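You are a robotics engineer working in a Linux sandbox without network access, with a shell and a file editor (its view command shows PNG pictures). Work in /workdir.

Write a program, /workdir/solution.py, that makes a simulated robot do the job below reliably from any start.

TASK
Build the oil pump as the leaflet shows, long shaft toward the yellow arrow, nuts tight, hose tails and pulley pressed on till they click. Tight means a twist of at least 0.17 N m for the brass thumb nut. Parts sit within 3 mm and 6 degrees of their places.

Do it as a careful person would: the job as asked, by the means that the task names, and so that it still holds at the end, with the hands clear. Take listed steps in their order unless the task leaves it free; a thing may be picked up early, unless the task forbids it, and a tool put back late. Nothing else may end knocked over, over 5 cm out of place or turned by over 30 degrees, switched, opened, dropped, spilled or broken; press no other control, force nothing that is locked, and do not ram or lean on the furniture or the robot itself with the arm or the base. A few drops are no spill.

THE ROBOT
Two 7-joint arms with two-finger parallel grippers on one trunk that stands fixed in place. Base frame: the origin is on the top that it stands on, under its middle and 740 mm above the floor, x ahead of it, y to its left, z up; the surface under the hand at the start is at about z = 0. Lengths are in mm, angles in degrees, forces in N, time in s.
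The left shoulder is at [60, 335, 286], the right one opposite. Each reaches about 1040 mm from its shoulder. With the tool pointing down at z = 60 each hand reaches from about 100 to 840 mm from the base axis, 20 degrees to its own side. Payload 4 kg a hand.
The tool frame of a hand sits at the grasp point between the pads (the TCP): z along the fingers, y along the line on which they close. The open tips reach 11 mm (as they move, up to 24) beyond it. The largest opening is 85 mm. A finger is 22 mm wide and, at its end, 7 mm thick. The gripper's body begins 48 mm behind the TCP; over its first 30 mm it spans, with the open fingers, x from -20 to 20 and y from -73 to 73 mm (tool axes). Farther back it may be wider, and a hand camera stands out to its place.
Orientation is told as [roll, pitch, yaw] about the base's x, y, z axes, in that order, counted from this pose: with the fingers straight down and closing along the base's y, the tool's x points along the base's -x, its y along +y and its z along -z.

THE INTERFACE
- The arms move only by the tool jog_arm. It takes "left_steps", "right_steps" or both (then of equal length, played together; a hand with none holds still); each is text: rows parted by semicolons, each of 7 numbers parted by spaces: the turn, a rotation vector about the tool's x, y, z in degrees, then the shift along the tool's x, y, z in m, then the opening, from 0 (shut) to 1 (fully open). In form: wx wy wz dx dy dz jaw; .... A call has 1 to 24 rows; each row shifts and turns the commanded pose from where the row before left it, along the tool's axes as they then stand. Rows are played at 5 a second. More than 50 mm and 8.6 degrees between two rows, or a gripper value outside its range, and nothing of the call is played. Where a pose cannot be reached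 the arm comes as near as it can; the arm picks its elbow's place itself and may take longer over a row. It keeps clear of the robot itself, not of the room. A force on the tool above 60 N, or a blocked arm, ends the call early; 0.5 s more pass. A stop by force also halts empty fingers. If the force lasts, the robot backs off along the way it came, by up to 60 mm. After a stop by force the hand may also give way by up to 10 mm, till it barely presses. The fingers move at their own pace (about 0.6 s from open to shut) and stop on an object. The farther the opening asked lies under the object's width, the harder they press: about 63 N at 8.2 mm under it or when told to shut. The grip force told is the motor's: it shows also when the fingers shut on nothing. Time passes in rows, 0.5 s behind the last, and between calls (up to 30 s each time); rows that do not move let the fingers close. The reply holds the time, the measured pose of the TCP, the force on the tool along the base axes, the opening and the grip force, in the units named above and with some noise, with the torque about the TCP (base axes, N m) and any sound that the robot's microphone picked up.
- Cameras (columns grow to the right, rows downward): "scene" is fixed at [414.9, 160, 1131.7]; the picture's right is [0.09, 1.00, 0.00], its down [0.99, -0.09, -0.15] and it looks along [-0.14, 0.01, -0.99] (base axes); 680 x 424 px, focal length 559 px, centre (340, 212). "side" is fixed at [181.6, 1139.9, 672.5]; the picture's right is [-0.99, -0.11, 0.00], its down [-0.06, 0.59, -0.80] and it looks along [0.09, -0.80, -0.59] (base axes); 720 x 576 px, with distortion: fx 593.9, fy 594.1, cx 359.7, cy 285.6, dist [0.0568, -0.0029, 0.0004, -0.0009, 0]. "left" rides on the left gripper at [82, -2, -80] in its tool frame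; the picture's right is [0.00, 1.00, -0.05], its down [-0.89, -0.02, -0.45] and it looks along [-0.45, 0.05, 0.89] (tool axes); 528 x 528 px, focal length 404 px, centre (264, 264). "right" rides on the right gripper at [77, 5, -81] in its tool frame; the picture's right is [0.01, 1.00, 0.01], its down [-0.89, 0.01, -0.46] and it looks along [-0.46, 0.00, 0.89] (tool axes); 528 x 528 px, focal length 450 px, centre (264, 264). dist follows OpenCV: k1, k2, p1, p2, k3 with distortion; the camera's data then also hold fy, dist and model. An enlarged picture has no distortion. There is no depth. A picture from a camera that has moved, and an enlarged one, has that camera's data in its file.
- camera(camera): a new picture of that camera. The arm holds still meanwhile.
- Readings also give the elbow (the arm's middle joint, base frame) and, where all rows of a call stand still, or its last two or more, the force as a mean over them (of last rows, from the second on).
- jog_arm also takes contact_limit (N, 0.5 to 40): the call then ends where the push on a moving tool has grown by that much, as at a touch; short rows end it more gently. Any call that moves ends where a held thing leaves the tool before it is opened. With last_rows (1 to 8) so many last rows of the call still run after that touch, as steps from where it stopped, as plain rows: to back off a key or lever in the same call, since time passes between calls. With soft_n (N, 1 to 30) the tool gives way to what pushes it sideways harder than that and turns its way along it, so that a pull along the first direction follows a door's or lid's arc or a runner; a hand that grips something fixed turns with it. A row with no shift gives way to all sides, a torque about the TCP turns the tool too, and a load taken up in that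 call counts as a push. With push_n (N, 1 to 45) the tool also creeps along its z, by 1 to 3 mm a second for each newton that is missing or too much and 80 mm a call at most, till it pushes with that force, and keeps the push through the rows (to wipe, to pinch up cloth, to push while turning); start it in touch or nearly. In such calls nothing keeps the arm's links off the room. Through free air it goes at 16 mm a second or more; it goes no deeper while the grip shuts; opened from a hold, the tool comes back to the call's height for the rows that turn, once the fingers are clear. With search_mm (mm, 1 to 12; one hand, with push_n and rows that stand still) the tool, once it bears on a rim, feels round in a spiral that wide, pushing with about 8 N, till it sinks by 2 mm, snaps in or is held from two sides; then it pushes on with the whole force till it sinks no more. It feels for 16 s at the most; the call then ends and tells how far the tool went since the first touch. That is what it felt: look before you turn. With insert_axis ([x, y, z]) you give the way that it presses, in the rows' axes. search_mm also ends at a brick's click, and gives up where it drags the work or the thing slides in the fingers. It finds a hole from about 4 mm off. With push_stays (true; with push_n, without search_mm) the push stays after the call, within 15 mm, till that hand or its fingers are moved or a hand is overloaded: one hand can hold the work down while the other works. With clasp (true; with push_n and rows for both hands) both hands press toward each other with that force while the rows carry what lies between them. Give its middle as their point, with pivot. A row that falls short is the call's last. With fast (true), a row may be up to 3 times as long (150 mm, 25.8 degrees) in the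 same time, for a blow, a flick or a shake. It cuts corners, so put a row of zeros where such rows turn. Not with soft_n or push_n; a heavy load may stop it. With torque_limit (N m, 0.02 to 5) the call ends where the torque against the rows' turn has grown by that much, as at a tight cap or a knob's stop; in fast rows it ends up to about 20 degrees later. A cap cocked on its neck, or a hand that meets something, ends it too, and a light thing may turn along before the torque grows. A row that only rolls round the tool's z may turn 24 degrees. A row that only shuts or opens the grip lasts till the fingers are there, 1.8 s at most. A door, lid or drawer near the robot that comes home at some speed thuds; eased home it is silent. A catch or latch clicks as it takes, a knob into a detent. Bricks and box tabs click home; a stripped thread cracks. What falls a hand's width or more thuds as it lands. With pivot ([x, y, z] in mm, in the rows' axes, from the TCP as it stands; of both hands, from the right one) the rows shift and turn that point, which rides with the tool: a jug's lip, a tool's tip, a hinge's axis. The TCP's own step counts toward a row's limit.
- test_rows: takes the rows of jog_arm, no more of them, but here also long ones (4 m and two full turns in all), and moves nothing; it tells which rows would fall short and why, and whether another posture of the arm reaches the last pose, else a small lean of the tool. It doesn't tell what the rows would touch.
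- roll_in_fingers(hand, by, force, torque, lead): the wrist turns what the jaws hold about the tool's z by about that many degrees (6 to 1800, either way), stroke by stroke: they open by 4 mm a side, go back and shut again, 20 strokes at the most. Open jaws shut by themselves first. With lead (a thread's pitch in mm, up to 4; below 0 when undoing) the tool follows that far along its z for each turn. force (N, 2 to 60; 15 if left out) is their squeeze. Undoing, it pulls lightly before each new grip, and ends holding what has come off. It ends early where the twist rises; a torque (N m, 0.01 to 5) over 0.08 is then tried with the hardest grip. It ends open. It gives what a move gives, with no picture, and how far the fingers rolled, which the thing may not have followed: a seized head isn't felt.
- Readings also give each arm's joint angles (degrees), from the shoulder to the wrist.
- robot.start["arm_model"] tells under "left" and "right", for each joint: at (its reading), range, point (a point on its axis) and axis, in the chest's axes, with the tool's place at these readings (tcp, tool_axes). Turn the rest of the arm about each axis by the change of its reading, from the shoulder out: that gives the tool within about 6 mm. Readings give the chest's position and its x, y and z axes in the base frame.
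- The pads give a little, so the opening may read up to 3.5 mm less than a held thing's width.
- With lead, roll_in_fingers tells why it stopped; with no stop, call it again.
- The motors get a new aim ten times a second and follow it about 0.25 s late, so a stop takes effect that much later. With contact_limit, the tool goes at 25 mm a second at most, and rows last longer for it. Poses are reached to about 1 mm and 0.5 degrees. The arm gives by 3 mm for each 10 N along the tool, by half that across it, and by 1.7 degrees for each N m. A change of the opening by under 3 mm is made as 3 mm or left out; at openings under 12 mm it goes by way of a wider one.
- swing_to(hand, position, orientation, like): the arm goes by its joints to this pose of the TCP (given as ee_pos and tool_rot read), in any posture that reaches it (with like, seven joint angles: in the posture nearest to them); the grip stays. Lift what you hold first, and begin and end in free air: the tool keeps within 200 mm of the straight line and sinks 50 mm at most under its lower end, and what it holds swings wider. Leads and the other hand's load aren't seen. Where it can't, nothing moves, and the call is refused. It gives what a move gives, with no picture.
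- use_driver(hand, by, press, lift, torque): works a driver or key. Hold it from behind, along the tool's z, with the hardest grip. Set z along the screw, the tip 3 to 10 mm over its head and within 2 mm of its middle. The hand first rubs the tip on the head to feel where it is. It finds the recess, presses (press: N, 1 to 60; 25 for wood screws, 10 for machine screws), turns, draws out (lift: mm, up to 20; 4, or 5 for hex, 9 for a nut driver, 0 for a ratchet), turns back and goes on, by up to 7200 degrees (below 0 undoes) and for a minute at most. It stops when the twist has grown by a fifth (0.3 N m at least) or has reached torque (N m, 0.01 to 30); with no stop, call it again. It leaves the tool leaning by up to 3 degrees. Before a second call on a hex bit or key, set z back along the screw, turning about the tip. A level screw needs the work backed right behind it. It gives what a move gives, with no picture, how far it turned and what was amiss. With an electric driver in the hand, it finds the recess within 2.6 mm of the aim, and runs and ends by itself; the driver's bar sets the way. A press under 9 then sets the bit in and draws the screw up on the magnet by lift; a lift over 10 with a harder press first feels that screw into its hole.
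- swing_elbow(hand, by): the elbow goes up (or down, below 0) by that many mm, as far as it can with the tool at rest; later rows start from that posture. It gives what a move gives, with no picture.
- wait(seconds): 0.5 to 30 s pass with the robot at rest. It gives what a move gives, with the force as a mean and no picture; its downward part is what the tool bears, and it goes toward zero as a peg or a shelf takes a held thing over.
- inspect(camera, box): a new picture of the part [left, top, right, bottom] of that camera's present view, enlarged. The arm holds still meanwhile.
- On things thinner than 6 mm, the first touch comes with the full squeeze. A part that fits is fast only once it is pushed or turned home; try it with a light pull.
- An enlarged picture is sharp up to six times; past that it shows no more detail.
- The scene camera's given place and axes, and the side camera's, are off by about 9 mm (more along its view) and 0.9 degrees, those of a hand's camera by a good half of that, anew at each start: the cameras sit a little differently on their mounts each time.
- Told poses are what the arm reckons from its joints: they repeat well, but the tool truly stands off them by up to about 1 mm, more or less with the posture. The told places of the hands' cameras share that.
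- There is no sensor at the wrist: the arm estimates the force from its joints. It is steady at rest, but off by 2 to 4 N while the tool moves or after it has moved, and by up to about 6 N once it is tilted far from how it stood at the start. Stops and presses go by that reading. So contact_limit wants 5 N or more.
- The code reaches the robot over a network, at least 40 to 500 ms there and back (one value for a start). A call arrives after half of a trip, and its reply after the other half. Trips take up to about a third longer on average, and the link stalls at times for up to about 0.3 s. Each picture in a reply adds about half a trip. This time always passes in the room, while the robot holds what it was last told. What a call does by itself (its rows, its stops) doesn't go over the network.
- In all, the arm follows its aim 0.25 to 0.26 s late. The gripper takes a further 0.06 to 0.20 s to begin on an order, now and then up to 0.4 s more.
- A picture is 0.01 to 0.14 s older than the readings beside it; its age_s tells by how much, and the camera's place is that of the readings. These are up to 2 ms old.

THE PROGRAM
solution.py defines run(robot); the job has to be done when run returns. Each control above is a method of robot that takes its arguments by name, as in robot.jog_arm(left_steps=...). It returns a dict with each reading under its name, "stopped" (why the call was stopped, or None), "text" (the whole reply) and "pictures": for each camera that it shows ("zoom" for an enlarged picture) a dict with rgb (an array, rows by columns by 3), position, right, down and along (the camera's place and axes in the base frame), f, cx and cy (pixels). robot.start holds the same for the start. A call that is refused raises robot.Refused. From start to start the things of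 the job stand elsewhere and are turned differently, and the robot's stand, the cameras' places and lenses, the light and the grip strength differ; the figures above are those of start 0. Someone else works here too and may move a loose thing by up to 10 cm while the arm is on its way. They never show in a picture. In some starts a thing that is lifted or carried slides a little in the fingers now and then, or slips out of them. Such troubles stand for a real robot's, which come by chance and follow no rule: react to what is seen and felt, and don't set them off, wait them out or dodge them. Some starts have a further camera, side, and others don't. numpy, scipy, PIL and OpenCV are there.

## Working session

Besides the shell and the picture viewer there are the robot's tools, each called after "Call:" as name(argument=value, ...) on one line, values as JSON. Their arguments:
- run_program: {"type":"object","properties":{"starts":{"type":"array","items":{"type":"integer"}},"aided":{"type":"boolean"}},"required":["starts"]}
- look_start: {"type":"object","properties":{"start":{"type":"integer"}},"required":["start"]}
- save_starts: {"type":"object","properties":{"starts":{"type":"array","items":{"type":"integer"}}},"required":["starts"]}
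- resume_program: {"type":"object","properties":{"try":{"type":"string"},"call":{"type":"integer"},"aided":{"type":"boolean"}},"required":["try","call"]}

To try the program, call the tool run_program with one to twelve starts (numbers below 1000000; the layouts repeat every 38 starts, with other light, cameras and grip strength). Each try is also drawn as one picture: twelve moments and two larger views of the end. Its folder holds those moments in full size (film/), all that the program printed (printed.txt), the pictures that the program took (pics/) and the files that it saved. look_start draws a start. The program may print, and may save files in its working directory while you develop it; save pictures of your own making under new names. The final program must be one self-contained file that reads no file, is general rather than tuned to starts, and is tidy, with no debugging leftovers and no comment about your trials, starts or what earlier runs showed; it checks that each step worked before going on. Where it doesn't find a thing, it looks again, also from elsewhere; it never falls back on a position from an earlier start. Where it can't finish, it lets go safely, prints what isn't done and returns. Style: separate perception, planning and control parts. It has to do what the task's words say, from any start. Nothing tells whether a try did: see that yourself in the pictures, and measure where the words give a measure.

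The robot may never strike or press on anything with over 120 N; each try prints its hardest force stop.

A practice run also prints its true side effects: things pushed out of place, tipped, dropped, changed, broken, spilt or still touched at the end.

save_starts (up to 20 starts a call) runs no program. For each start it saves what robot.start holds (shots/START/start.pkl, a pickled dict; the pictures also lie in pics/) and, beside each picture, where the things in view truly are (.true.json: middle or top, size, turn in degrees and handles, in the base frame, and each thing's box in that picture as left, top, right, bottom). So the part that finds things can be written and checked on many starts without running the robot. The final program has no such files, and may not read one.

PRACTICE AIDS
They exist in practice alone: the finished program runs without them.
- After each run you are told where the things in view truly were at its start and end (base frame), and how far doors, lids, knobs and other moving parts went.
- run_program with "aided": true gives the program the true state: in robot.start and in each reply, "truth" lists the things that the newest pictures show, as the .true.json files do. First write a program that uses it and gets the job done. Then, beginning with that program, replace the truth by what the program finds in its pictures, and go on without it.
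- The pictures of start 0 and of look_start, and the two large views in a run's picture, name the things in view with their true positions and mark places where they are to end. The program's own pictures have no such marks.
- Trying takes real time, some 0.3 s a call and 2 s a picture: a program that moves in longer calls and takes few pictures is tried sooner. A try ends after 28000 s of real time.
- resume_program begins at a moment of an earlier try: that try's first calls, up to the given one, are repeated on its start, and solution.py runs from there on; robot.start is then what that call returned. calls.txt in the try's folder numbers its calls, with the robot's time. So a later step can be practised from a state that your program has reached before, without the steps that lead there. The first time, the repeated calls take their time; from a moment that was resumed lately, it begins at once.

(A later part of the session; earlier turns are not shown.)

View /workdir/v/a.png

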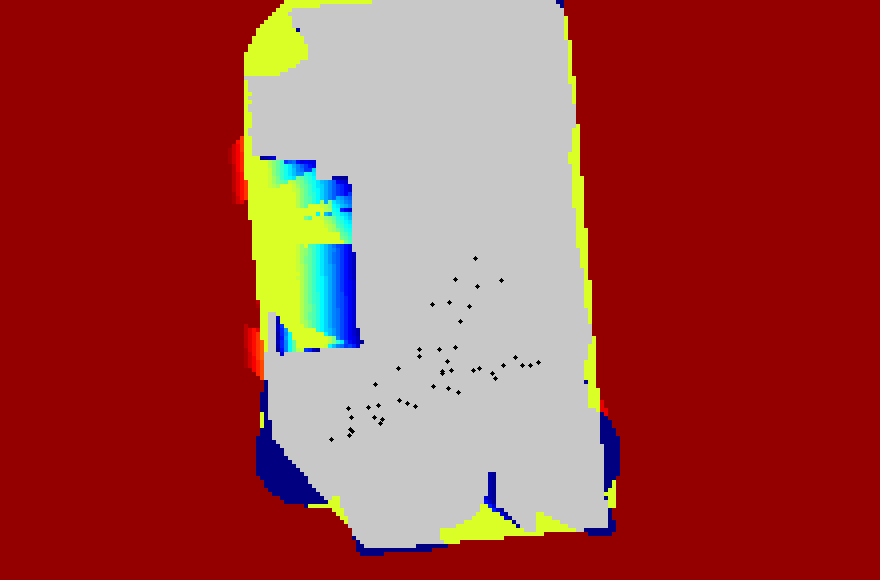

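```bash
cd /workdir; cat src/50_plan.py
```

```text
class Scene:
    """What is known of the bench: the pump as built so far, the loose parts and the rest."""

    def __init__(self, pump, shoulders):
        self.pump = pump
        self.mast = mast()
        self.fixed = self.mast + [column(shoulder) for shoulder in shoulders]
        self.relief = Relief(pump.middle)
        self.loose = []
        self.upset = set()    # kinds of which one may have fallen over
        self.doubts = []      # places where a part was expected and not got
        self.fitted = {}      # (kind, place): pose in the pump's nominal frame

    @property
    def bench(self):
        return self.pump.world((0, 0, -BASE_HEIGHT))[2]

    def anchor(self, frame):
        """Puts the pump at this pose, and what lies on the bench at the height that goes with it."""
        for body in self.loose:
            body.pose = shifted(body.pose, Z * (frame[2, 3] - self.pump.pose[2, 3]))
        self.pump = self.pump.at(frame)

    def bodies(self, but=None):
        return [body for body in [self.pump] + self.fixed + self.loose if body is not but]

    def seat(self, kind, place, height=None, yaw=0.0):
        """A part at its place in the pump, seated or with its underside at another nominal height."""
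        height = PARTS[kind].home if height is None else height
        rotation = self.pump.pose[:3, :3] @ turn(Z * yaw)
        return Body(kind, pose(self.pump.world((*place, height)), rotation), self.pump.scale)

    def built(self):
        return [self.seat(kind, place, yaw=heading(frame[:, 0])) for (kind, place), frame in self.fitted.items()]

    def lacks(self, kind):
        """How many things of a kind are still about on the bench."""
        return 1 if kind == "block" else sum((kind, place) not in self.fitted for place in PARTS[kind].places)

    def any_upset(self, kinds):
        return not self.upset.isdisjoint(kinds)

    def doubted(self, body):
        """How much speaks against a part being where it was seen: vain tries there, and a place at the bench's edge."""
        tries = sum(np.linalg.norm(body.middle - place) < 15 for place in self.doubts)
        return tries + 3 * (self.relief.inland(body.middle) < 45)

    def knows_all(self, kind):
        return sum(body.kind == kind and self.doubted(body) < 2 for body in self.loose) >= self.lacks(kind)

    def ground_along(self, view, pixel):
        """Where a small thing seen at this pixel rests: on the pump, another large thing or the bench."""
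        carriers = [self.pump] + [body for body in self.loose if body.reach > 60]
        for height in (COVER_TOP + BASE_HEIGHT, CASE_TOP + BASE_HEIGHT, BASE_HEIGHT,
                       CASE_TOP, BLOCK_HEIGHT, COVER_TOP - CASE_TOP, PLATE_HEIGHT):
            z = self.bench + height * self.pump.scale
            probes = view.at_height(pixel, z + 10) - np.outer((11, 8.5), Z)
            if any(under < 0 < over for under, over in (body.distance(probes) for body in carriers)):
                return view.at_height(pixel, z)
        return view.at_height(pixel, self.bench)

    def yaw_of(self, body):
        return heading(body.pose[:, 0]) - heading(self.pump.pose[:, 0])

    def build_in(self, kind, place, body):
        self.fitted[kind, place] = pose((*place, PARTS[kind].home), turn(Z * self.yaw_of(body)))
        shape = base_shape()
        for (name, _), frame in self.fitted.items():
            shape.include(SHAPES[name], frame)
        self.pump = Body("base", self.pump.pose, self.pump.scale, shape=shape)

    def clearance(self, tool, opening, but=None, enough=12.0):
        """The room round the hand at this pose, up to `enough`."""
        hand = gripper(tool, opening)
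        points = hand.world(hand.shape.surface)
        spare = np.where(hand.shape.surface[:, 2] < -40, 0, enough + 2)
        room = min(enough, (points[:, 2] - self.bench + spare).min())
        for body in self.bodies(but):
            if room > 0 and hand.distance(body.middle[None])[0] < body.reach + room:
                room = min(room, hand.clearance(body))
        return room

    def room(self, points):
        """Each point's distance from the leaflet, the mast, the walls and the like."""
        foot, pole = (body.distance(points) for body in self.mast)
        return np.min([self.relief.room(points - Z * self.bench), foot + 25, pole], 0)

    def crowding(self, kinematics, joints, berth=15):
        """By how many mm an arm in this posture lacks room."""
        centres, radii = kinematics.spheres(joints)
        lack = radii + berth - self.room(centres)
        return max(0.0, lack[UPPER_ARM:].max(), lack[COLUMN:UPPER_ARM].max() / 4)


def arm_gap(spheres, other_spheres):
    (centres, radii), (other_centres, other_radii) = spheres, other_spheres
    return (np.linalg.norm(centres[:, None] - other_centres, axis=-1) - radii[:, None] - other_radii).min()


@dataclass
class Route:
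    goal: np.ndarray
    height: float
    tuck: float
    spheres: tuple            # what the arm sweeps on the way
    crowding: float           # the most that it meets there
    cost: float


def plan_route(scene, arm, goal, lowest):
    """The lowest route to a goal that passes over the parts and keeps clear of what is tall."""
    kinematics, load = arm.kinematics, arm.load.body.skin[::5] if arm.load else np.zeros((1, 3))
    carried = np.vstack([gripper(pose(), arm.jaw).skin, load])
    path = transit(kinematics, arm.joints, arm.pose, goal, lowest)
    hang = max(-(carried @ tool[2, :3]).min() for tool in path)
    lowest = max(lowest, max(body.skin[:, 2].max() for body in [scene.pump] + scene.loose) + 15 + hang)
    chosen = None
    for rise, tuck in itertools.product(range(0, 301, 75), (0.0, 0.5, 0.9)):
        cost = rise / 15 + 8 * tuck
        if chosen is None or cost < chosen.cost and (rise == 0 or lowest + rise < 480):
            path = transit(kinematics, arm.joints, arm.pose, goal, lowest + rise, tuck)
            postures = [kinematics.posture(tool) for tool in path]
            lacks = np.array([(scene.crowding(kinematics, joints), 170 - kinematics.trespass(tool),
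                               25 - scene.room(apply(tool, load)).min(), 8 * kinematics.overbend(joints))
                              for tool, joints in zip(path, postures)])
            cost += (np.maximum(lacks, 0) ** 2).sum() / 60
            if chosen is None or cost < chosen.cost:
                chosen = Route(goal, lowest + rise, tuck, swept_spheres(kinematics, postures), lacks[:, 0].max(), cost)
    return chosen


def swept_spheres(kinematics, postures):
    spheres = [kinematics.spheres(joints) for joints in postures]
    return (np.vstack([centres[COLUMN:] for centres, _ in spheres]),
            np.concatenate([radii[COLUMN:] for _, radii in spheres]))


def best_route(scene, arm, options, lowest):
    """(cost, route) to the best of some (cost, tool pose), cheapest first.  A crowded way there adds to the cost."""
    chosen, allowed = (np.inf, None), max(25.0, scene.crowding(arm.kinematics, arm.joints) + 5)
    for cost, tool in itertools.islice(options, 10):
        if cost >= chosen[0]:
            break
        route = plan_route(scene, arm, tool, lowest)
        chosen = min(chosen, (cost + max(0.0, route.crowding - allowed) ** 2 / 4, route), key=rating)
    return chosen


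def plan_parking(scene, arm, busy):
    """A route for an idle arm to a place that is clear of the room, of the pump and of the spheres `busy`."""
    kinematics = arm.kinematics

    def option(azimuth, radius, spin):
        place = kinematics.shoulder * (1, 1, 0) + level(azimuth) * radius + Z * 370
        tool = pose(place, turn(Z * (azimuth + 180 + spin)) @ TOOL_DOWN)
        joints = kinematics.posture(tool)
        room = arm_gap(swept_spheres(kinematics, [joints]), busy)
        away = np.linalg.norm((place - scene.pump.middle)[:2])
        return (scene.crowding(kinematics, joints, 35) ** 2 + 6 * max(0.0, 60 - room) - 0.15 * min(room, 250)
                - 0.05 * min(away, 400) - 0.03 * min(kinematics.trespass(tool), 800)
                + abs(joints - arm.joints).max() / 15, tool)

    options = [min((option(azimuth, radius, spin) for radius in (230, 300, 380) for spin in (-80, 0, 80)), key=rating)
               for azimuth in np.arange(-60, 136, 15) * np.sign(kinematics.shoulder[1])]
    return best_route(scene, arm, sorted(options, key=rating), scene.bench + 225)[1]


def plan_vantage(scene, arm, target, distance, points, weights):
    """(cost, route) to the arm's best place for seeing weighted points round a target."""
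    options = []
    for lean, yaw in itertools.product(leans(20, 38), range(0, 360, 30)):
        rotation = lean @ turn(Z * yaw) @ TOOL_DOWN
        lens = arm.lens.seen_from(pose(target - distance * rotation[:, 2], rotation @ turn(X * -6)))
        tool = lens.pose @ inverse(arm.mount)
        joints = arm.kinematics.posture(tool)
        crowding = scene.crowding(arm.kinematics, joints)
        if arm.kinematics.margin(joints) >= 3 and tool[2, 3] >= scene.bench + 150 and crowding < 15:
            seen = (weights * unit(lens.eye - points)[:, 2] ** 2) @ lens.shows(lens.project(points), 35)
            options.append((arm.reluctance(tool) + angle_between(tool[:3, 2], -Z) / 20 + 3 * crowding
                            + trespass_cost(arm.kinematics, tool) - 100 * seen / weights.sum(), tool))
    roomy = ((cost, tool) for cost, tool in sorted(options, key=rating) if scene.clearance(tool, WIDEST, None, 40) > 39)
    return best_route(scene, arm, roomy, scene.bench + LOOK_OUT)


def calibration_poses(scene, kinematics, apart):
    """Tool poses that show the pump's base from three sides, so many degrees apart."""
    centre = scene.pump.pose[:3, 3]
    azimuth, poses = heading(centre - kinematics.shoulder), []
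    for spin, distance in ((-apart, 140), (0, 190), (apart, 140)):
        rotations = [turn(level(azimuth + 90) * lean) @ turn(Z * (azimuth + 180 + spin)) @ TOOL_DOWN
                     for lean in range(-40, 41, 5)]
        poses.append(min((pose(centre - distance * rotation[:, 2], rotation) for rotation in rotations),
                         key=lambda tool: reach_cost(kinematics, tool)
                         + scene.crowding(kinematics, kinematics.posture(tool))))
    return poses


def plan_touch(scene, arm, points, opening, loose=None):
    """(cost, tool pose) of the arm's best way to lay its fingertips on one of some points of the pump or a part."""
    tip, options = fingertip(opening), []
    for point, spin, lean in itertools.product(points, range(0, 360, 30), range(-40, 41, 10)):
        rotation = turn(Z * (heading(point - arm.kinematics.shoulder) + spin)) @ TOOL_DOWN @ turn(Y * lean)
        corner = (-np.sign(rotation[2, 0].round(3)) * (PAD_HALF - PAD_CORNER), 0, tip - PAD_CORNER)
        tool = pose(point + PAD_CORNER * Z - rotation @ corner, rotation)
        options.append((reach_cost(arm.kinematics, tool) + arm.reluctance(tool) + abs(lean) / 2, tool))
    chosen = (np.inf, None)
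    for cost, tool in sorted(options, key=rating):
        if cost + room_cost(9) >= chosen[0]:
            break
        room = scene.clearance(tool, opening, loose, 9) if loose else scene.clearance(shifted(tool, 8 * Z), opening) - 3
        chosen = min(chosen, (cost + room_cost(room) + crowding_cost(scene, arm, tool), tool), key=rating)
    return chosen


def plan_drag(scene, body):
    """Points on top of a hemmed-in part, and the level step that takes the part farthest into the open."""
    around = np.vstack([circle(body.reach + extra, 0) for extra in (0, 10, 20, 30)]) + body.middle

    def hindrance(step):
        swept = np.vstack([body.skin + share * step + 3 * Z for share in (0.3, 1.0)])
        return 5e-4 * np.linalg.norm(body.middle + step - scene.pump.middle) + sum(
            np.mean(other.distance(around + step) < 0) - min(0.0, other.distance(swept).min()) / 20
            for other in scene.bodies(body))

    def top(offset):
        line = body.middle + offset + np.outer(np.arange(0, body.reach + 1, 0.5), Z)
        return line[np.argmax(body.distance(line) > 0)]

    step = min(18 * level(np.arange(0, 360, 15)), key=hindrance)
    tops = [top(share * step) for share in (0, 0.25, 0.5)]
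    return [point for point in tops if point[2] > tops[0][2] - 1], step


def plan_stroke(scene, arm, tool):
    """How far back and how far forward the hand is free to roll about its own axis from this pose."""
    kinematics, ends = arm.kinematics, []
    crowded, tipped = max(10.0, scene.crowding(kinematics, arm.joints) + 5), max(40.0, abs(arm.joints[2]) + 2)
    for way in (-10, 10):
        joints, angle = arm.joints, 0
        while abs(angle) < 300:
            rolled = tool @ pose(rotation=turn(Z * (angle + way)))
            joints, hand = kinematics.follow(joints, [rolled])[0], gripper(rolled, 33)
            if (kinematics.margin(joints) < min(-5.0, kinematics.margin(arm.joints) - 2) or abs(joints[2]) > tipped
                    or scene.crowding(kinematics, joints) > crowded or min(map(hand.clearance, scene.fixed)) < 12):
                break
            angle += way
        ends.append(angle)
    return ends


def pad_reach(direction, tip):
    """How far a pad reaches from the TCP along a direction in the tool's frame."""
    return (PAD_HALF - PAD_CORNER) * abs(direction[0]) + (tip - PAD_CORNER) * direction[2] + PAD_CORNER


def pinch_pose(body, pinch, rotation, support, zone):
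    """The tool pose with this rotation that gets most of the pads on the pinch, and how many mm that is.

    `zone` is the range of the pinch's distance from the pads' middle line, and its greatest depth from their tips.
    """
    tip, point = fingertip(pinch.width * body.scale), body.world(pinch.point)
    x, depth = np.meshgrid(np.arange(zone[0], zone[1] + 0.1, 0.5), np.arange(2, zone[2], 0.25))
    spots = np.stack([x, 0 * x, tip - depth], -1)
    purchase = np.minimum(PAD_HALF - abs(x), depth) + 0.02 * (depth - abs(x))
    limits = [(-Z, point[2] - support - 1.2 - (pinch.width / 2 + 10) * abs(rotation[2, 1]))]
    inward = body.axis * np.sign(pinch.floor - pinch.point[2])
    beneath = angle_between(inward, rotation[:, 2]) - 90
    if beneath < 5 or pinch.shoulder:
        overhang = pinch.shoulder * np.tan(np.radians(np.clip(beneath, 0, 80)))
        limits.append((inward, (abs(pinch.point[2] - pinch.floor) - overhang) * body.scale))
    for direction, room in limits:
        direction = direction @ rotation
        purchase[pad_reach(direction, tip) - spots @ direction > room] = 0
    spot = np.unravel_index(purchase.argmax(), purchase.shape)
    return pose(point - rotation @ spots[spot], rotation), purchase[spot]


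def pinch_poses(body, zone, dearest):
    """(tool pose, width, cost) of the ways to take a loose part, up to a surcharge."""
    support = body.skin[:, 2].min()
    for pinch in PARTS[body.kind].pinches:
        cants = (0, -5, 5, -10, 10)
        if pinch.across:
            closings = [side * body.pose[:3, :3] @ pinch.across for side in (1, -1)]
        elif abs(body.axis[2]) > 0.98:
            closings, cants = unit(np.cross(body.axis, level(np.arange(0, 360, 15)))), (0,)
        else:
            closings = [side * unit(np.cross(body.axis, Z)) for side in (1, -1)]
        for closing, cant in itertools.product([closing for closing in closings if abs(closing[2]) < 0.6], cants):
            across = unit(np.cross(closing, -Z))
            upright = np.column_stack([across, closing, np.cross(across, closing)])
            lean = np.degrees(np.arctan2(-body.axis @ across, -body.axis @ upright[:, 2]))
            canted = turn(across if pinch.across else body.axis, cant) @ upright
            cost = pinch.surcharge + abs(cant) * (8 if pinch.across else 3)
            for tilt in np.arange(-60, 61, 15) + wrap(lean, 15):
                if abs(tilt) < pinch.most_tilt + 1 and cost <= dearest:
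                    tool, purchase = pinch_pose(body, pinch, canted @ turn(Y * tilt), support, zone)
                    if purchase > 2.4:
                        yield tool, pinch.width * body.scale, cost + 3 * max(0.0, 6 - purchase)


def reach_cost(kinematics, tool):
    """How awkward a tool pose, and the way down to it, is for an arm."""
    margin = min(kinematics.margin(kinematics.posture(shifted(tool, offset)))
                 for offset in (0 * Z, HOVER * Z, -HOVER * tool[:3, 2]))
    if margin < 0:
        return np.inf
    tilt = angle_between(tool[:3, 2], -Z)
    return (0.5 * max(0.0, 25 - margin) + tilt / 3 + tilt ** 2 / 150 + 6 * max(0.0, tilt - 61)
            + trespass_cost(kinematics, tool))


def trespass_cost(kinematics, tool):
    distance = kinematics.trespass(tool)
    return np.inf if distance < 150 else max(0.0, 300 - distance) / 10


def room_cost(room):
    return np.inf if room < 0.5 else 40 / room


def crowding_cost(scene, arm, tool):
    crowding = scene.crowding(arm.kinematics, arm.kinematics.posture(tool))
    return crowding / 3 + crowding ** 2 / 15


def nothing_more():
    return 0.0


def hovering(tool):
    return tool @ pose(-HOVER * Z)


@dataclass
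class Grasp:
    cost: float
    arm: object = None
    body: Body = None
    tool: np.ndarray = None   # the tool's pose when it grips
    width: float = 0.0
    opening: float = WIDEST
    direct: bool = False      # whether it leads to the part's seat


def carried_over(tool, planned, seen):
    """A tool pose on a part, moved to where the part is now seen; only a flange's turn about its axis counts."""
    rotation = seen.pose[:3, :3] @ planned.pose[:3, :3].T
    if PARTS[seen.kind].period < 180:
        rotation = turn_onto(planned.axis, seen.axis)
    return pose(seen.pose[:3, 3], rotation) @ shifted(tool, -planned.pose[:3, 3])


class GraspPlanner:
    """Chooses how to take one loose part, and where to put it: on its seat, or first elsewhere on the bench.

    A choice of goals is a function of the part and the tool's pose on it.  It gives pairs of
    the part at a goal and a function that tells the cost of what then remains to be done.
    """

    def __init__(self, scene, arms, moving, place):
        self.scene, self.arms, self.moving, self.place = scene, arms, moving, place
        self.part = PARTS[moving.kind]
        self.most_skew = 4 if self.part.fit == "thread" else 80      # of the fingers against the part's axis
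        self._release_costs, self._onward_costs = {}, {}

    def seat_goals(self, body, tool):
        if angle_between(tool[:3, 2], -body.axis) > self.most_skew:
            return []
        if self.part.period >= 180:
            yaws = np.arange(0, 360, self.part.period)
        else:
            yaws = np.arange(0, 360, 15) - heading(body.pose[:3, :3].T @ tool[:3, 1])
        return [(self.scene.seat(body.kind, self.place, self.part.release, yaw), nothing_more) for yaw in yaws]

    def bench_goals(self, body, tool):
        known = np.array(USUAL_TILTS[body.kind] + ODD_TILTS.get(body.kind, ()))
        now = known[abs(known - angle_between(self.moving.axis, Z)).argmin()]
        tilts = {*USUAL_TILTS[body.kind], now} | ({90} & set(known) if now == 180 else set())
        roll = 90 - heading(body.pose[:3, :3].T @ tool[:3, int(abs(body.axis @ tool[:3, 1]) < 0.7)])
        goals = []
        for spot, tilt, yaw, side in itertools.product(self.spots, tilts, range(0, 360, 30), (0, 180)):
            goal = body.at(pose(spot, turn(Z * yaw) @ turn(Y * tilt) @ turn(Z * (roll + side))))
            goal = resting(goal.at(shifted(goal.pose, spot - goal.middle)), self.scene.bench)
            key = (*spot, tilt, yaw if tilt % 180 else (yaw + roll + side) // 45 if self.part.period >= 180 else 0)
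            goals.append((goal, functools.partial(self.onward_cost, goal, key)))
        return goals

    def upright_goals(self, body, tool):
        if angle_between(tool[:3, 2], -body.axis) > 70:
            return []
        return [(resting(body.at(pose(body.middle, turn(Z * yaw))), self.scene.bench), nothing_more)
                for yaw in range(0, 360, 30)]

    def spots(self):
        """Free places on the bench: one handy for each arm, and two for both."""
        scene, relief, spots = self.scene, self.scene.relief, []
        room = depth_in(relief.bare)[relief.bare] * relief.CELL
        points = relief.grid.points(scene.bench)[relief.bare]
        for body in scene.bodies(self.moving):
            room = np.minimum(room, body.distance(points + 4 * Z))
        room -= self.moving.reach
        cost = np.where(room > 15, 2500 / np.clip(room, 15, 110), np.inf)
        for end in (self.moving.middle, scene.pump.middle):
            cost += np.linalg.norm(points - end, axis=1) / 60
        for arms in [[arm] for arm in self.arms] + [self.arms] * 2:
            stretch = [abs(np.linalg.norm((points - arm.kinematics.shoulder)[:, :2], axis=1) - 480) for arm in arms]
            choice = (cost + (np.max(stretch, axis=0) / 35) ** 2).argmin()
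            if np.isfinite(cost[choice]):
                spots.append(points[choice])
                cost[np.linalg.norm(points - points[choice], axis=1) < 70] = np.inf
        return spots

    def onward_cost(self, goal, key):
        """The cost of seating the part from a place on the bench, after standing it up there if need be.

        Where that cannot be done it is high, and more so for more tilt.
        """
        if key not in self._onward_costs:
            cost, tilt = self.grasp(goal, self.seat_goals).cost, angle_between(goal.axis, Z)
            if np.isinf(cost) and tilt > 10 and USUAL_TILTS[goal.kind] == (0,):
                cost = 120 + self.grasp(goal, self.upright_goals).cost
            self._onward_costs[key] = min(cost, 300 + 3 * tilt)
        return self._onward_costs[key]

    def release_cost(self, arm, tool, width):
        key = (arm.hand, *np.rint(tool[:3, 3] / 2), *np.rint(tool[:3, :3].ravel() * 20))
        if key not in self._release_costs:
            spin = arm.kinematics.posture(tool)[6] * arm.kinematics.signs[6]
            cost = reach_cost(arm.kinematics, tool) + arm.distrust(tool)
            cost += abs(spin + 60) / 12 if self.part.fit == "thread" else abs(spin) / 40
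            if np.isfinite(cost):
                cost += room_cost(self.scene.clearance(shifted(tool, 4 * Z), width + 8, self.moving, 4.0))
                cost += crowding_cost(self.scene, arm, tool)
            self._release_costs[key] = cost
        return self._release_costs[key]

    def destination(self, arm, body, tool, width, goals):
        """(cost, goal) of the best goal for a part held in this way."""
        hold, chosen = inverse(body.pose) @ tool, (np.inf, None)
        for goal, onward in goals(body, tool):
            cost = self.release_cost(arm, goal.pose @ hold, width)
            if cost < chosen[0]:
                chosen = min(chosen, (cost + onward(), goal), key=rating)
        return chosen

    def approach(self, tool, width):
        """(cost, opening) of the best way for the fingers to get round the part."""
        options = []
        for slack, dearer in ((7, 0), (4, 3), (2, 12)):
            opening = min(WIDEST, width + 2 * slack)
            swept = tool @ pose(Z * (fingertip(width) - fingertip(opening)))
            options.append((room_cost(self.scene.clearance(swept, opening, self.moving)) + dearer, opening))
            if options[0][0] < room_cost(6):
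                break
        cost, opening = min(options)
        way_in = (self.scene.clearance(tool @ pose(-back * Z), opening, self.moving, 1.0) for back in (30, 60, HOVER))
        return cost + 150 * (np.isfinite(cost) and min(way_in) < 0.5), opening

    def grasp(self, body, goals):
        """The best grasp that takes the part to one of the goals; its cost is infinite if there is none."""
        ways = [body]
        if self.part.reversible:
            ways = [way for way in (body, overturned(body, X)) if way.axis[2] > -0.3]
        chosen, at_present = Grasp(np.inf), body is self.moving
        dearest = 100 if at_present or goals == self.upright_goals else 0
        least = room_cost(4) if goals == self.seat_goals else 85 if body.kind == "hose tail" else 20
        for zone, dearer in (((-9, 9, 12), 0), ((-9, -6, 12), 12), ((6, 9, 12), 12), ((-9, 9, 3), 25)):
            if dearer and (chosen.cost < least + 50 or not at_present):
                break
            options = [Grasp(cost + dearer + reach_cost(arm.kinematics, tool) + arm.reluctance(tool),
                             arm, way, tool, width)
                       for way in ways for tool, width, cost in pinch_poses(way, zone, dearest) for arm in self.arms]
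            for grasp in sorted(options, key=lambda option: option.cost):
                if grasp.cost + room_cost(12) + least >= chosen.cost:
                    break
                if goals == self.seat_goals and angle_between(grasp.tool[:3, 2], -grasp.body.axis) > self.most_skew:
                    continue
                extra, grasp.opening = self.approach(grasp.tool, grasp.width)
                grasp.cost += extra + max(crowding_cost(self.scene, grasp.arm, tool)
                                          for tool in (grasp.tool, hovering(grasp.tool)))
                if grasp.cost + least < chosen.cost:
                    grasp.cost += self.destination(grasp.arm, grasp.body, grasp.tool, grasp.width, goals)[0]
                    chosen = min(chosen, grasp, key=lambda option: option.cost)
        chosen.direct = goals == self.seat_goals
        return chosen
```

```bash
cd /workdir; cat dev/p3.py; cat dev/p2.py; cat src/22_bench.py; cat src/40_kin.py
```

```text
from p2 import *
import os
def state(run,s,pump,upto):
    f=f'/tmp/r{s}.pkl'
    if not os.path.exists(f):
        c=rebuild(run,s,pump,upto); pickle.dump((c.scene.relief.height,c.scene.relief.bench),open(f,'wb'))
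    c=Assembly(R0(s)); c.scene=sc=Scene(pump,[a.kinematics.shoulder for a in c.arms.values()]); sc.relief.height,sc.relief.bench=pickle.load(open(f,'rb'))
    for a in c.arms.values(): a.pump_pose=pump.pose
    c.search=lambda *a:None
    return c,sc
def exact(sc,tool,jaw=25):
    h=gripper(tool,jaw); return round(float(sc.relief.room(h.world(h.shape.surface)-Z*sc.bench).min()))
def told(sc,a,r):
    path=transit(a.kinematics,a.joints,a.pose,r.goal,r.height,r.tuck)
    print('  route h %.0f tuck %.1f crowd %.0f cost %.0f'%(r.height,r.tuck,r.crowding,r.cost),[exact(sc,t) for t in [a.pose]+path][:12])
if __name__=='__main__':
    run='035_start2044'; c,sc=state(run,2044,Body('base',pose((303.5,13,24.3),turn(Z*91)),.975),700); a=c.arms['right']
    for k in ('bush','dowel','case','long gear','short gear','cover'):
        for p in PARTS[k].places: sc.build_in(k,p,sc.seat(k,p))
    place(a,shifted(tool_of(a,run,'706_zoom'),25*Z)); a.jaw=0; goal=tool_of(a,run,'709_zoom')
    t=time.time(); told(sc,a,plan_route(sc,a,goal,sc.bench+100)); print('  %.2fs'%(time.time()-t))
    sc.loose=[resting(Body('nut',pose((594,-304,0)),.975),sc.bench)]; place(a,tool_of(a,run,'700_right'))
    t=time.time(); b,g=c.choose('nut',STUDS[3]); print('grasp',g.arm.hand,round(g.cost),g.direct,'heading',round(heading(g.tool[:,0])),'tilt',round(angle_between(g.tool[:3,2],-Z)),exact(sc,g.tool),exact(sc,hovering(g.tool)),'%.1fs'%(time.time()-t))
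    told(sc,a,plan_route(sc,a,hovering(g.tool),sc.bench+150)); place(a,shifted(g.tool,25*Z)); told(sc,a,plan_route(sc,a,goal,sc.bench+100))
    run='035_start2048'; c,sc=state(run,2048,Body('base',pose((520,-10,25),turn(Z*-175)),.99),300); L,R=c.arms['left'],c.arms['right']
    place(L,tool_of(L,run,'277_zoom')); hov=tool_of(L,run,'282_zoom')
    place(R,plan_parking(sc,R,swept_spheres(L.kinematics,[L.joints])).goal); print('parked',R.pose[:3,3].round())
    r=plan_route(sc,L,hov,sc.bench+150); t=time.time(); p=plan_parking(sc,R,r.spheres); q=R.kinematics.posture(p.goal)
    print('retreat',p.goal[:3,3].round(),q.round(),'crowd %.0f'%p.crowding,'gap %.0f'%arm_gap(swept_spheres(R.kinematics,[q]),r.spheres),'%.1fs'%(time.time()-t))
    cv2.imwrite('/workdir/v/a.png',show(sc,[r.spheres[0][::7]]))
# rebuild the relief of an unlogged run from its pictures
from fake import *
import json,re
def pic(f):
    j=json.load(open(f)); j['rgb']=cv2.imread(f[:-4]+'png')[...,::-1]; return j
def watches(run):
    fs=sorted([f for f in glob.glob(f'/workdir/runs/{run}/pics/*.json')],key=lambda f:int(f.split('/')[-1].split('_')[0]))
    fs=[f for f in fs if not f.split('/')[-1].startswith('000')]
    for i,f in enumerate(fs):
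        if 'zoom' not in f: yield int(f.split('/')[-1].split('_')[0]),f[:-5].split('_')[-1],(lambda i=i,f=f:stitched(View(pic(f)),[View(pic(g)) for g in fs[i-4:i]]))
def tool_of(arm,run,name): return View(pic(f'/workdir/runs/{run}/pics/{name}.json')).pose@inverse(arm.mount)
def place(arm,tool): arm.pose=arm.aim=tool; arm.joints=arm.kinematics.posture(tool)
def rebuild(run,s,pump,upto,each=None):
    c=Assembly(R0(s))
    for a in c.arms.values(): a.move=lambda *x:None; a.look=lambda a=a:a.lens; a.rest=lambda:None
    c.find_pump(c.robot.start['pictures']); sc=c.scene; sc.pump=pump
    if each: each(c,0,None)
    for a in c.arms.values(): a.pump_pose=pump.pose
    for n,h,mk in watches(run):
        if n>upto: break
        v=mk(); a=c.arms[h]; place(a,v.pose@inverse(a.mount)); a.look_sharply=lambda:v
        o=c.other(a); o.joints=np.zeros(7)
        if n>400: sc.fitted={(k,p):pose((*p,PARTS[k].home)) for k in ('bush','dowel','case','long gear','short gear','cover') for p in PARTS[k].places}
        c.watch(a)
        if each: each(c,n,v)
    return c
def show(sc,paths=()):
    im=cv2.applyColorMap((sc.relief.height/2).astype(np.uint8),cv2.COLORMAP_JET); im[sc.relief.bare]=(200,200,200)
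    im=cv2.resize(im,None,fx=4,fy=4,interpolation=cv2.INTER_NEAREST)
    for P in paths:
        for p in P: cv2.circle(im,(int((p[1]+1105)*.4),int((p[0]+255)*.4)),2,(0,0,0),-1)
    return im[::-1,::-1]
if __name__=='__main__':
    run='035_start2044'; ims=[]
    def each(c,n,v):
        H=c.scene.relief; print(n,[int(H.height[H.grid.index(np.array([x,-230,0]))]) for x in range(480,720,20)])
    c=rebuild(run,2044,Body('base',pose((303.5,13,24.3),turn(Z*91)),.975),700,each); sc=c.scene; a=c.arms['right']
    pickle.dump((sc.relief.height,sc.relief.bench),open('/tmp/r2044.pkl','wb'))
    place(a,shifted(tool_of(a,run,'706_zoom'),25*Z)); a.jaw=0; goal=tool_of(a,run,'709_zoom')
    r=plan_route(sc,a,goal,sc.bench+100); print(r.height,r.tuck,r.crowding,r.cost,'at start',sc.crowding(a.kinematics,a.joints))
    path=transit(a.kinematics,a.joints,a.pose,goal,r.height,r.tuck)
    print([(t[:3,3].round().astype(int).tolist(),round(sc.crowding(a.kinematics,a.kinematics.posture(t)))) for t in path])
    cv2.imwrite('/workdir/v/a.png',show(sc,[[t[:3,3] for t in path]]))
def disc(radius):
    return cv2.getStructuringElement(cv2.MORPH_ELLIPSE, (2 * max(1, round(radius)) + 1,) * 2)


def morph(mask, operation, radius):
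    return cv2.morphologyEx(mask.astype(np.uint8), operation, disc(radius)).astype(bool)


def depth_in(mask):
    """Each pixel's distance from the nearest one outside the mask."""
    return cv2.distanceTransform(mask.astype(np.uint8), cv2.DIST_L2, cv2.DIST_MASK_PRECISE)


def tint(logs):
    """Red and blue against green, from the logarithms of a colour."""
    return logs[..., ::2] - logs[..., 1:2]


def bare_bench(view, likely):
    """Masks of the smooth, evenly coloured bench top: what looks like it, and what surely is.

    `likely` are points that mostly lie on it.
    """
    logs = np.log(cv2.GaussianBlur(view.rgb.astype(np.float32), (0, 0), 1.3) + 10)
    slope = np.sqrt(sum(cv2.Sobel(logs, cv2.CV_32F, *order, scale=1 / 8) ** 2 for order in ((1, 0), (0, 1))).sum(-1))
    pixels = view.project(likely)
    u, v = np.rint(pixels[view.shows(pixels)]).astype(int).T
    if len(u) < 120:
        return np.zeros_like(view.usable), np.zeros_like(view.usable)
    hue = tint(logs) - np.median(tint(logs[v, u]), axis=0)
    even = (slope < np.clip(3.5 * np.percentile(slope[v, u], 40), 0.025, 0.045)) & (np.linalg.norm(hue, axis=-1) < 0.24)
    labels, count = ndimage.label(morph(even & view.usable, cv2.MORPH_OPEN, 2))
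    sure = np.bincount(labels[v, u], minlength=count + 1) > max(120, 0.25 * len(u))
    sure[0] = False
    area = np.bincount(labels.ravel()) / view.pixels_per_mm(likely[view.shows(pixels)].mean(0)) ** 2
    means = np.array([ndimage.mean(layer, labels, np.arange(count + 1))
                      for layer in (hue[..., 0], hue[..., 1], logs[..., 1])])
    red, blue, light = means - means[:, [np.argmax(area * sure)]]
    alike = (abs(red + blue) < 0.045) & (red - blue < 0.12) & (blue - red < 0.06) & (area > 2500) & sure.any()
    alike &= np.where(area > 4e4, abs(light) < 0.7, (light > -0.35) & (light < 0.1))      # paper is lighter and bluer
    greyer = cv2.GaussianBlur(hue[..., 1] - hue[..., 0], (0, 0), 3) > 0.08
    return (sure | alike)[labels] & (labels > 0), sure[labels] & ~greyer


class Relief:
    """How high whatever stands on the bench can be at most: every line of sight to bare bench is free."""
    CELL = 10.0
    TOP = 500.0           # this high means a wall, or unknown
    TALLEST = 300.0       # of things that stand on the bench

    def __init__(self, centre):
        self.grid = Grid(self.CELL)
        self.height = np.full(self.grid.shape, self.TOP)
        self.from_pump = np.linalg.norm(self.grid.xy - centre[:2], axis=-1)
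        self.bench = self.from_pump < 120
        self._room = None

    @property
    def bare(self):
        return self.bench & (self.height == 0)

    def inland(self, point):
        """How far a point lies inside the bench's outline."""
        return depth_in(self.bench)[self.grid.index(point)] * self.CELL

    def likely_bench(self, z):
        return self.grid.points(z)[self.bare if self.bare.sum() > 500 else abs(self.from_pump - 180) < 60]

    def widen(self, view, top, z):
        """Takes a mask of the bench top into the bench's outline."""
        pixels = view.project(self.grid.points(z))
        seen = view.shows(pixels) & (sample(top.astype(np.float32), pixels) > 0.5)
        hull = cv2.convexHull(np.argwhere(self.bench | morph(seen, cv2.MORPH_ERODE, 2))[:, ::-1].astype(np.int32))
        self.bench = cv2.fillConvexPoly(np.zeros(self.grid.shape, np.uint8), hull, 1).astype(bool)

    def carve(self, view, free, z, doubt):
        """Lowers the relief to the lines of sight through the free pixels, less a rim of `doubt` mm."""
        density = view.f / np.linalg.norm(view.at_height(view.centre, z) - view.eye)
        free = morph(morph(free, cv2.MORPH_CLOSE, 15 * density), cv2.MORPH_ERODE, doubt * density)
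        for height in np.arange(0, min(self.TOP, view.eye[2] - z - 20), self.CELL):
            cells = np.nonzero(self.height > height)
            pixels = view.project(np.column_stack([self.grid.xy[cells], np.full(len(cells[0]), z + height)]))
            seen = view.shows(pixels)
            u, v = np.rint(pixels[seen]).astype(int).T
            seen[seen] = free[v, u]
            self.height[cells[0][seen], cells[1][seen]] = height
        enclosed = self.bench | ndimage.binary_closing(self.height == 0, disc(18))
        self.height[enclosed] = np.minimum(self.height[enclosed], self.TALLEST)
        self._room = None

    def lower(self, centres, radii, heights):
        for centre, radius, height in zip(centres, radii, heights):
            under = np.linalg.norm(self.grid.xy - centre[:2], axis=-1) < radius
            self.height[under] = np.minimum(self.height[under], max(height, 0))
        self._room = None

    def room(self, points):
        """The distance from each point to the relief; negative inside it."""
        if self._room is None:
            solid = self.height[..., None] > np.arange(0, self.TOP, self.CELL) + self.CELL / 2
            outside, inside = (np.float32(ndimage.distance_transform_edt(mask)) for mask in (~solid, solid))
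            self._room = (outside - np.minimum(inside, 6)) * self.CELL
        layers = np.clip(np.rint(points[..., 2] / self.CELL), 0, self._room.shape[2] - 1).astype(int)
        return self._room[(*self.grid.index(points), layers)]


# ======================================================================================
# Planning
# ======================================================================================

COLUMN, UPPER_ARM = 9, 17      # an arm's spheres up to these cover its column, and its upper arm and elbow


def flipped(joints):
    """The other way in which the wrist holds the tool in the same pose."""
    return wrap(joints * (1, 1, 1, 1, 1, -1, 1) + (0, 0, 0, 0, 180, 0, 180))


class Kinematics:
    """One arm's chain: roll and pitch joints by turns, straight up when all read zero."""

    def __init__(self, start, hand):
        model = start["arm_model"][hand]
        chest = pose(start["chest position"], np.array(start["chest axes"], float).T)
        points = apply(chest, model["point"])
        axes = unit(np.array(model["axis"], float) @ chest[:3, :3].T)
        undo = np.eye(4)
        self.points, self.axes = np.zeros((7, 3)), np.zeros((7, 3))
        for k, reading in enumerate(model["at"]):
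            self.points[k], self.axes[k] = apply(undo, points[k]), undo[:3, :3] @ axes[k]
            undo = undo @ self._about(points[k], axes[k], -reading)
        self.tool = undo @ chest @ pose(model["tcp"], np.array(model["tool_axes"], float).T)
        self.limits = np.array(model["range"], float)
        self.signs = np.sign([axis[1 if k % 2 else 2] for k, axis in enumerate(self.axes)])
        self.shoulder = np.array([*self.points[0, :2], self.points[1, 2]])
        self.upper, self.fore = np.diff(self.points[[1, 3, 5], 2])
        self.hand = self.tool[2, 3] - self.points[5, 2]
        self.sideways = self.points[5, 1] - self.points[0, 1]

    @staticmethod
    def _about(point, axis, angle):
        rotation = turn(axis * angle)
        return pose(point - rotation @ point, rotation)

    def forward(self, joints):
        """The tool's pose, and a point on each joint's axis, and the axes."""
        frame, points, axes = np.eye(4), [], []
        for point, axis, angle in zip(self.points, self.axes, joints):
            points.append(apply(frame, point))
            axes.append(frame[:3, :3] @ axis)
            frame = frame @ self._about(point, axis, angle)
        return frame @ self.tool, np.array(points), np.array(axes)

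    def posture(self, tool):
        """Joint angles with the elbow up for a tool pose; the stretched arm's if it is too far."""
        wrist = tool[:3, 3] - self.hand * tool[:3, 2] - self.shoulder
        out = np.sqrt(max(wrist[0] ** 2 + wrist[1] ** 2 - self.sideways ** 2, 1.0))
        swing = heading(wrist) - np.degrees(np.arctan2(self.sideways, out))
        cosine = (out ** 2 + wrist[2] ** 2 - self.upper ** 2 - self.fore ** 2) / (2 * self.upper * self.fore)
        bend = np.arccos(np.clip(cosine, -1, 1))
        lean = np.arctan2(out, wrist[2]) - np.arctan2(self.fore * np.sin(bend), self.upper + self.fore * np.cos(bend))
        forearm = turn(Z * swing) @ turn(Y * np.degrees(lean + bend))
        rest = forearm.T @ tool[:3, :3] @ self.tool[:3, :3].T
        roll, pitch = heading(rest[:, 2]), np.degrees(np.arccos(np.clip(rest[2, 2], -1, 1)))
        spin = heading([-rest[2, 0], rest[2, 1]])
        joints = wrap(self.signs * np.array([swing, np.degrees(lean), 0, np.degrees(bend), roll, pitch, spin]))
        return flipped(joints) if abs(roll) > 125 else joints

    def margin(self, joints):
        """Degrees to spare at the tightest joint; the rolls need room for the elbow's drift."""
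        below = joints - self.limits[:, 0] - (10, 5, 10, 16, 20, 6, 22)
        above = self.limits[:, 1] - joints - (10, 5, 10, 4, 20, 6, 22)
        return min(below.min(), above.min())

    def overbend(self, joints):
        """By how many degrees the wrist is too bent."""
        return abs(joints[5]) + 4 - self.limits[5, 1]

    def within_reach(self, tool):
        """The tool pose, shifted level until the elbow is neither too bent nor too straight."""
        wrist = apply(tool, (0, 0, -self.hand)) - self.shoulder
        bends = np.radians(self.limits[3, ::-1] + (-4, 14))
        spans = self.upper ** 2 + self.fore ** 2 + 2 * self.upper * self.fore * np.cos(bends) - wrist[2] ** 2
        outward = wrist * (1, 1, 0)
        return shifted(tool, unit(outward) * np.sqrt(max(0.0, np.clip(outward @ outward, *spans))) - outward)

    def trespass(self, tool):
        """How near the hand and the forearm come to the axis of the other arm's column."""
        wrist = apply(tool, (0, 0, -self.hand))
        points = np.vstack([np.linspace(self.shoulder, wrist, 9), apply(tool, [(40, 0, -100), (0, 0, -45)])])
        return np.linalg.norm((points - self.shoulder * (1, -1, 1))[:, :2], axis=1).min()

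    def follow(self, joints, tools):
        """The postures that the least joint motion gives along a path of tool poses."""
        postures = []
        for goal in tools:
            for _ in range(2):
                tool, points, axes = self.forward(joints)
                jacobian = np.vstack([np.cross(axes, tool[:3, 3] - points).T / 1000, axes.T])
                error = np.r_[(goal[:3, 3] - tool[:3, 3]) / 1000,
                              np.radians(turn_vector(goal[:3, :3] @ tool[:3, :3].T))]
                step = jacobian.T @ np.linalg.solve(jacobian @ jacobian.T + 1e-5 * np.eye(6), error)
                joints = joints + np.degrees(step)
            postures.append(joints)
        return postures

    def keeps_elbow_up(self, joints, tools):
        postures = np.array(self.follow(joints, tools))
        inside = (postures > self.limits[:, 0] + 3) & (postures < self.limits[:, 1] - 3)
        return inside.all() and abs(postures[:, 2]).max() < 40 and abs(postures[-1, 2]) < 25

    def spheres(self, joints):
        """Centres and radii of spheres that cover the arm from its foot to the fingertips."""
        tool, points, _ = self.forward(joints)
        corners = [self.shoulder * (1, 1, 0), self.shoulder, points[3], points[5], apply(tool, (0, 0, -150))]
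        links = [np.linspace(a, b, n, endpoint=False) for a, b, n in zip(corners, corners[1:], (6, 8, 6, 3))]
        hand = apply(tool, [(20, 0, -150), (70, 0, -100), (0, 0, -90), (0, 0, -45), (0, 0, 0)])
        return np.vstack(links + [hand]), np.r_[np.full(23, 52.0), 65, 32, 72, 72, 50]
```

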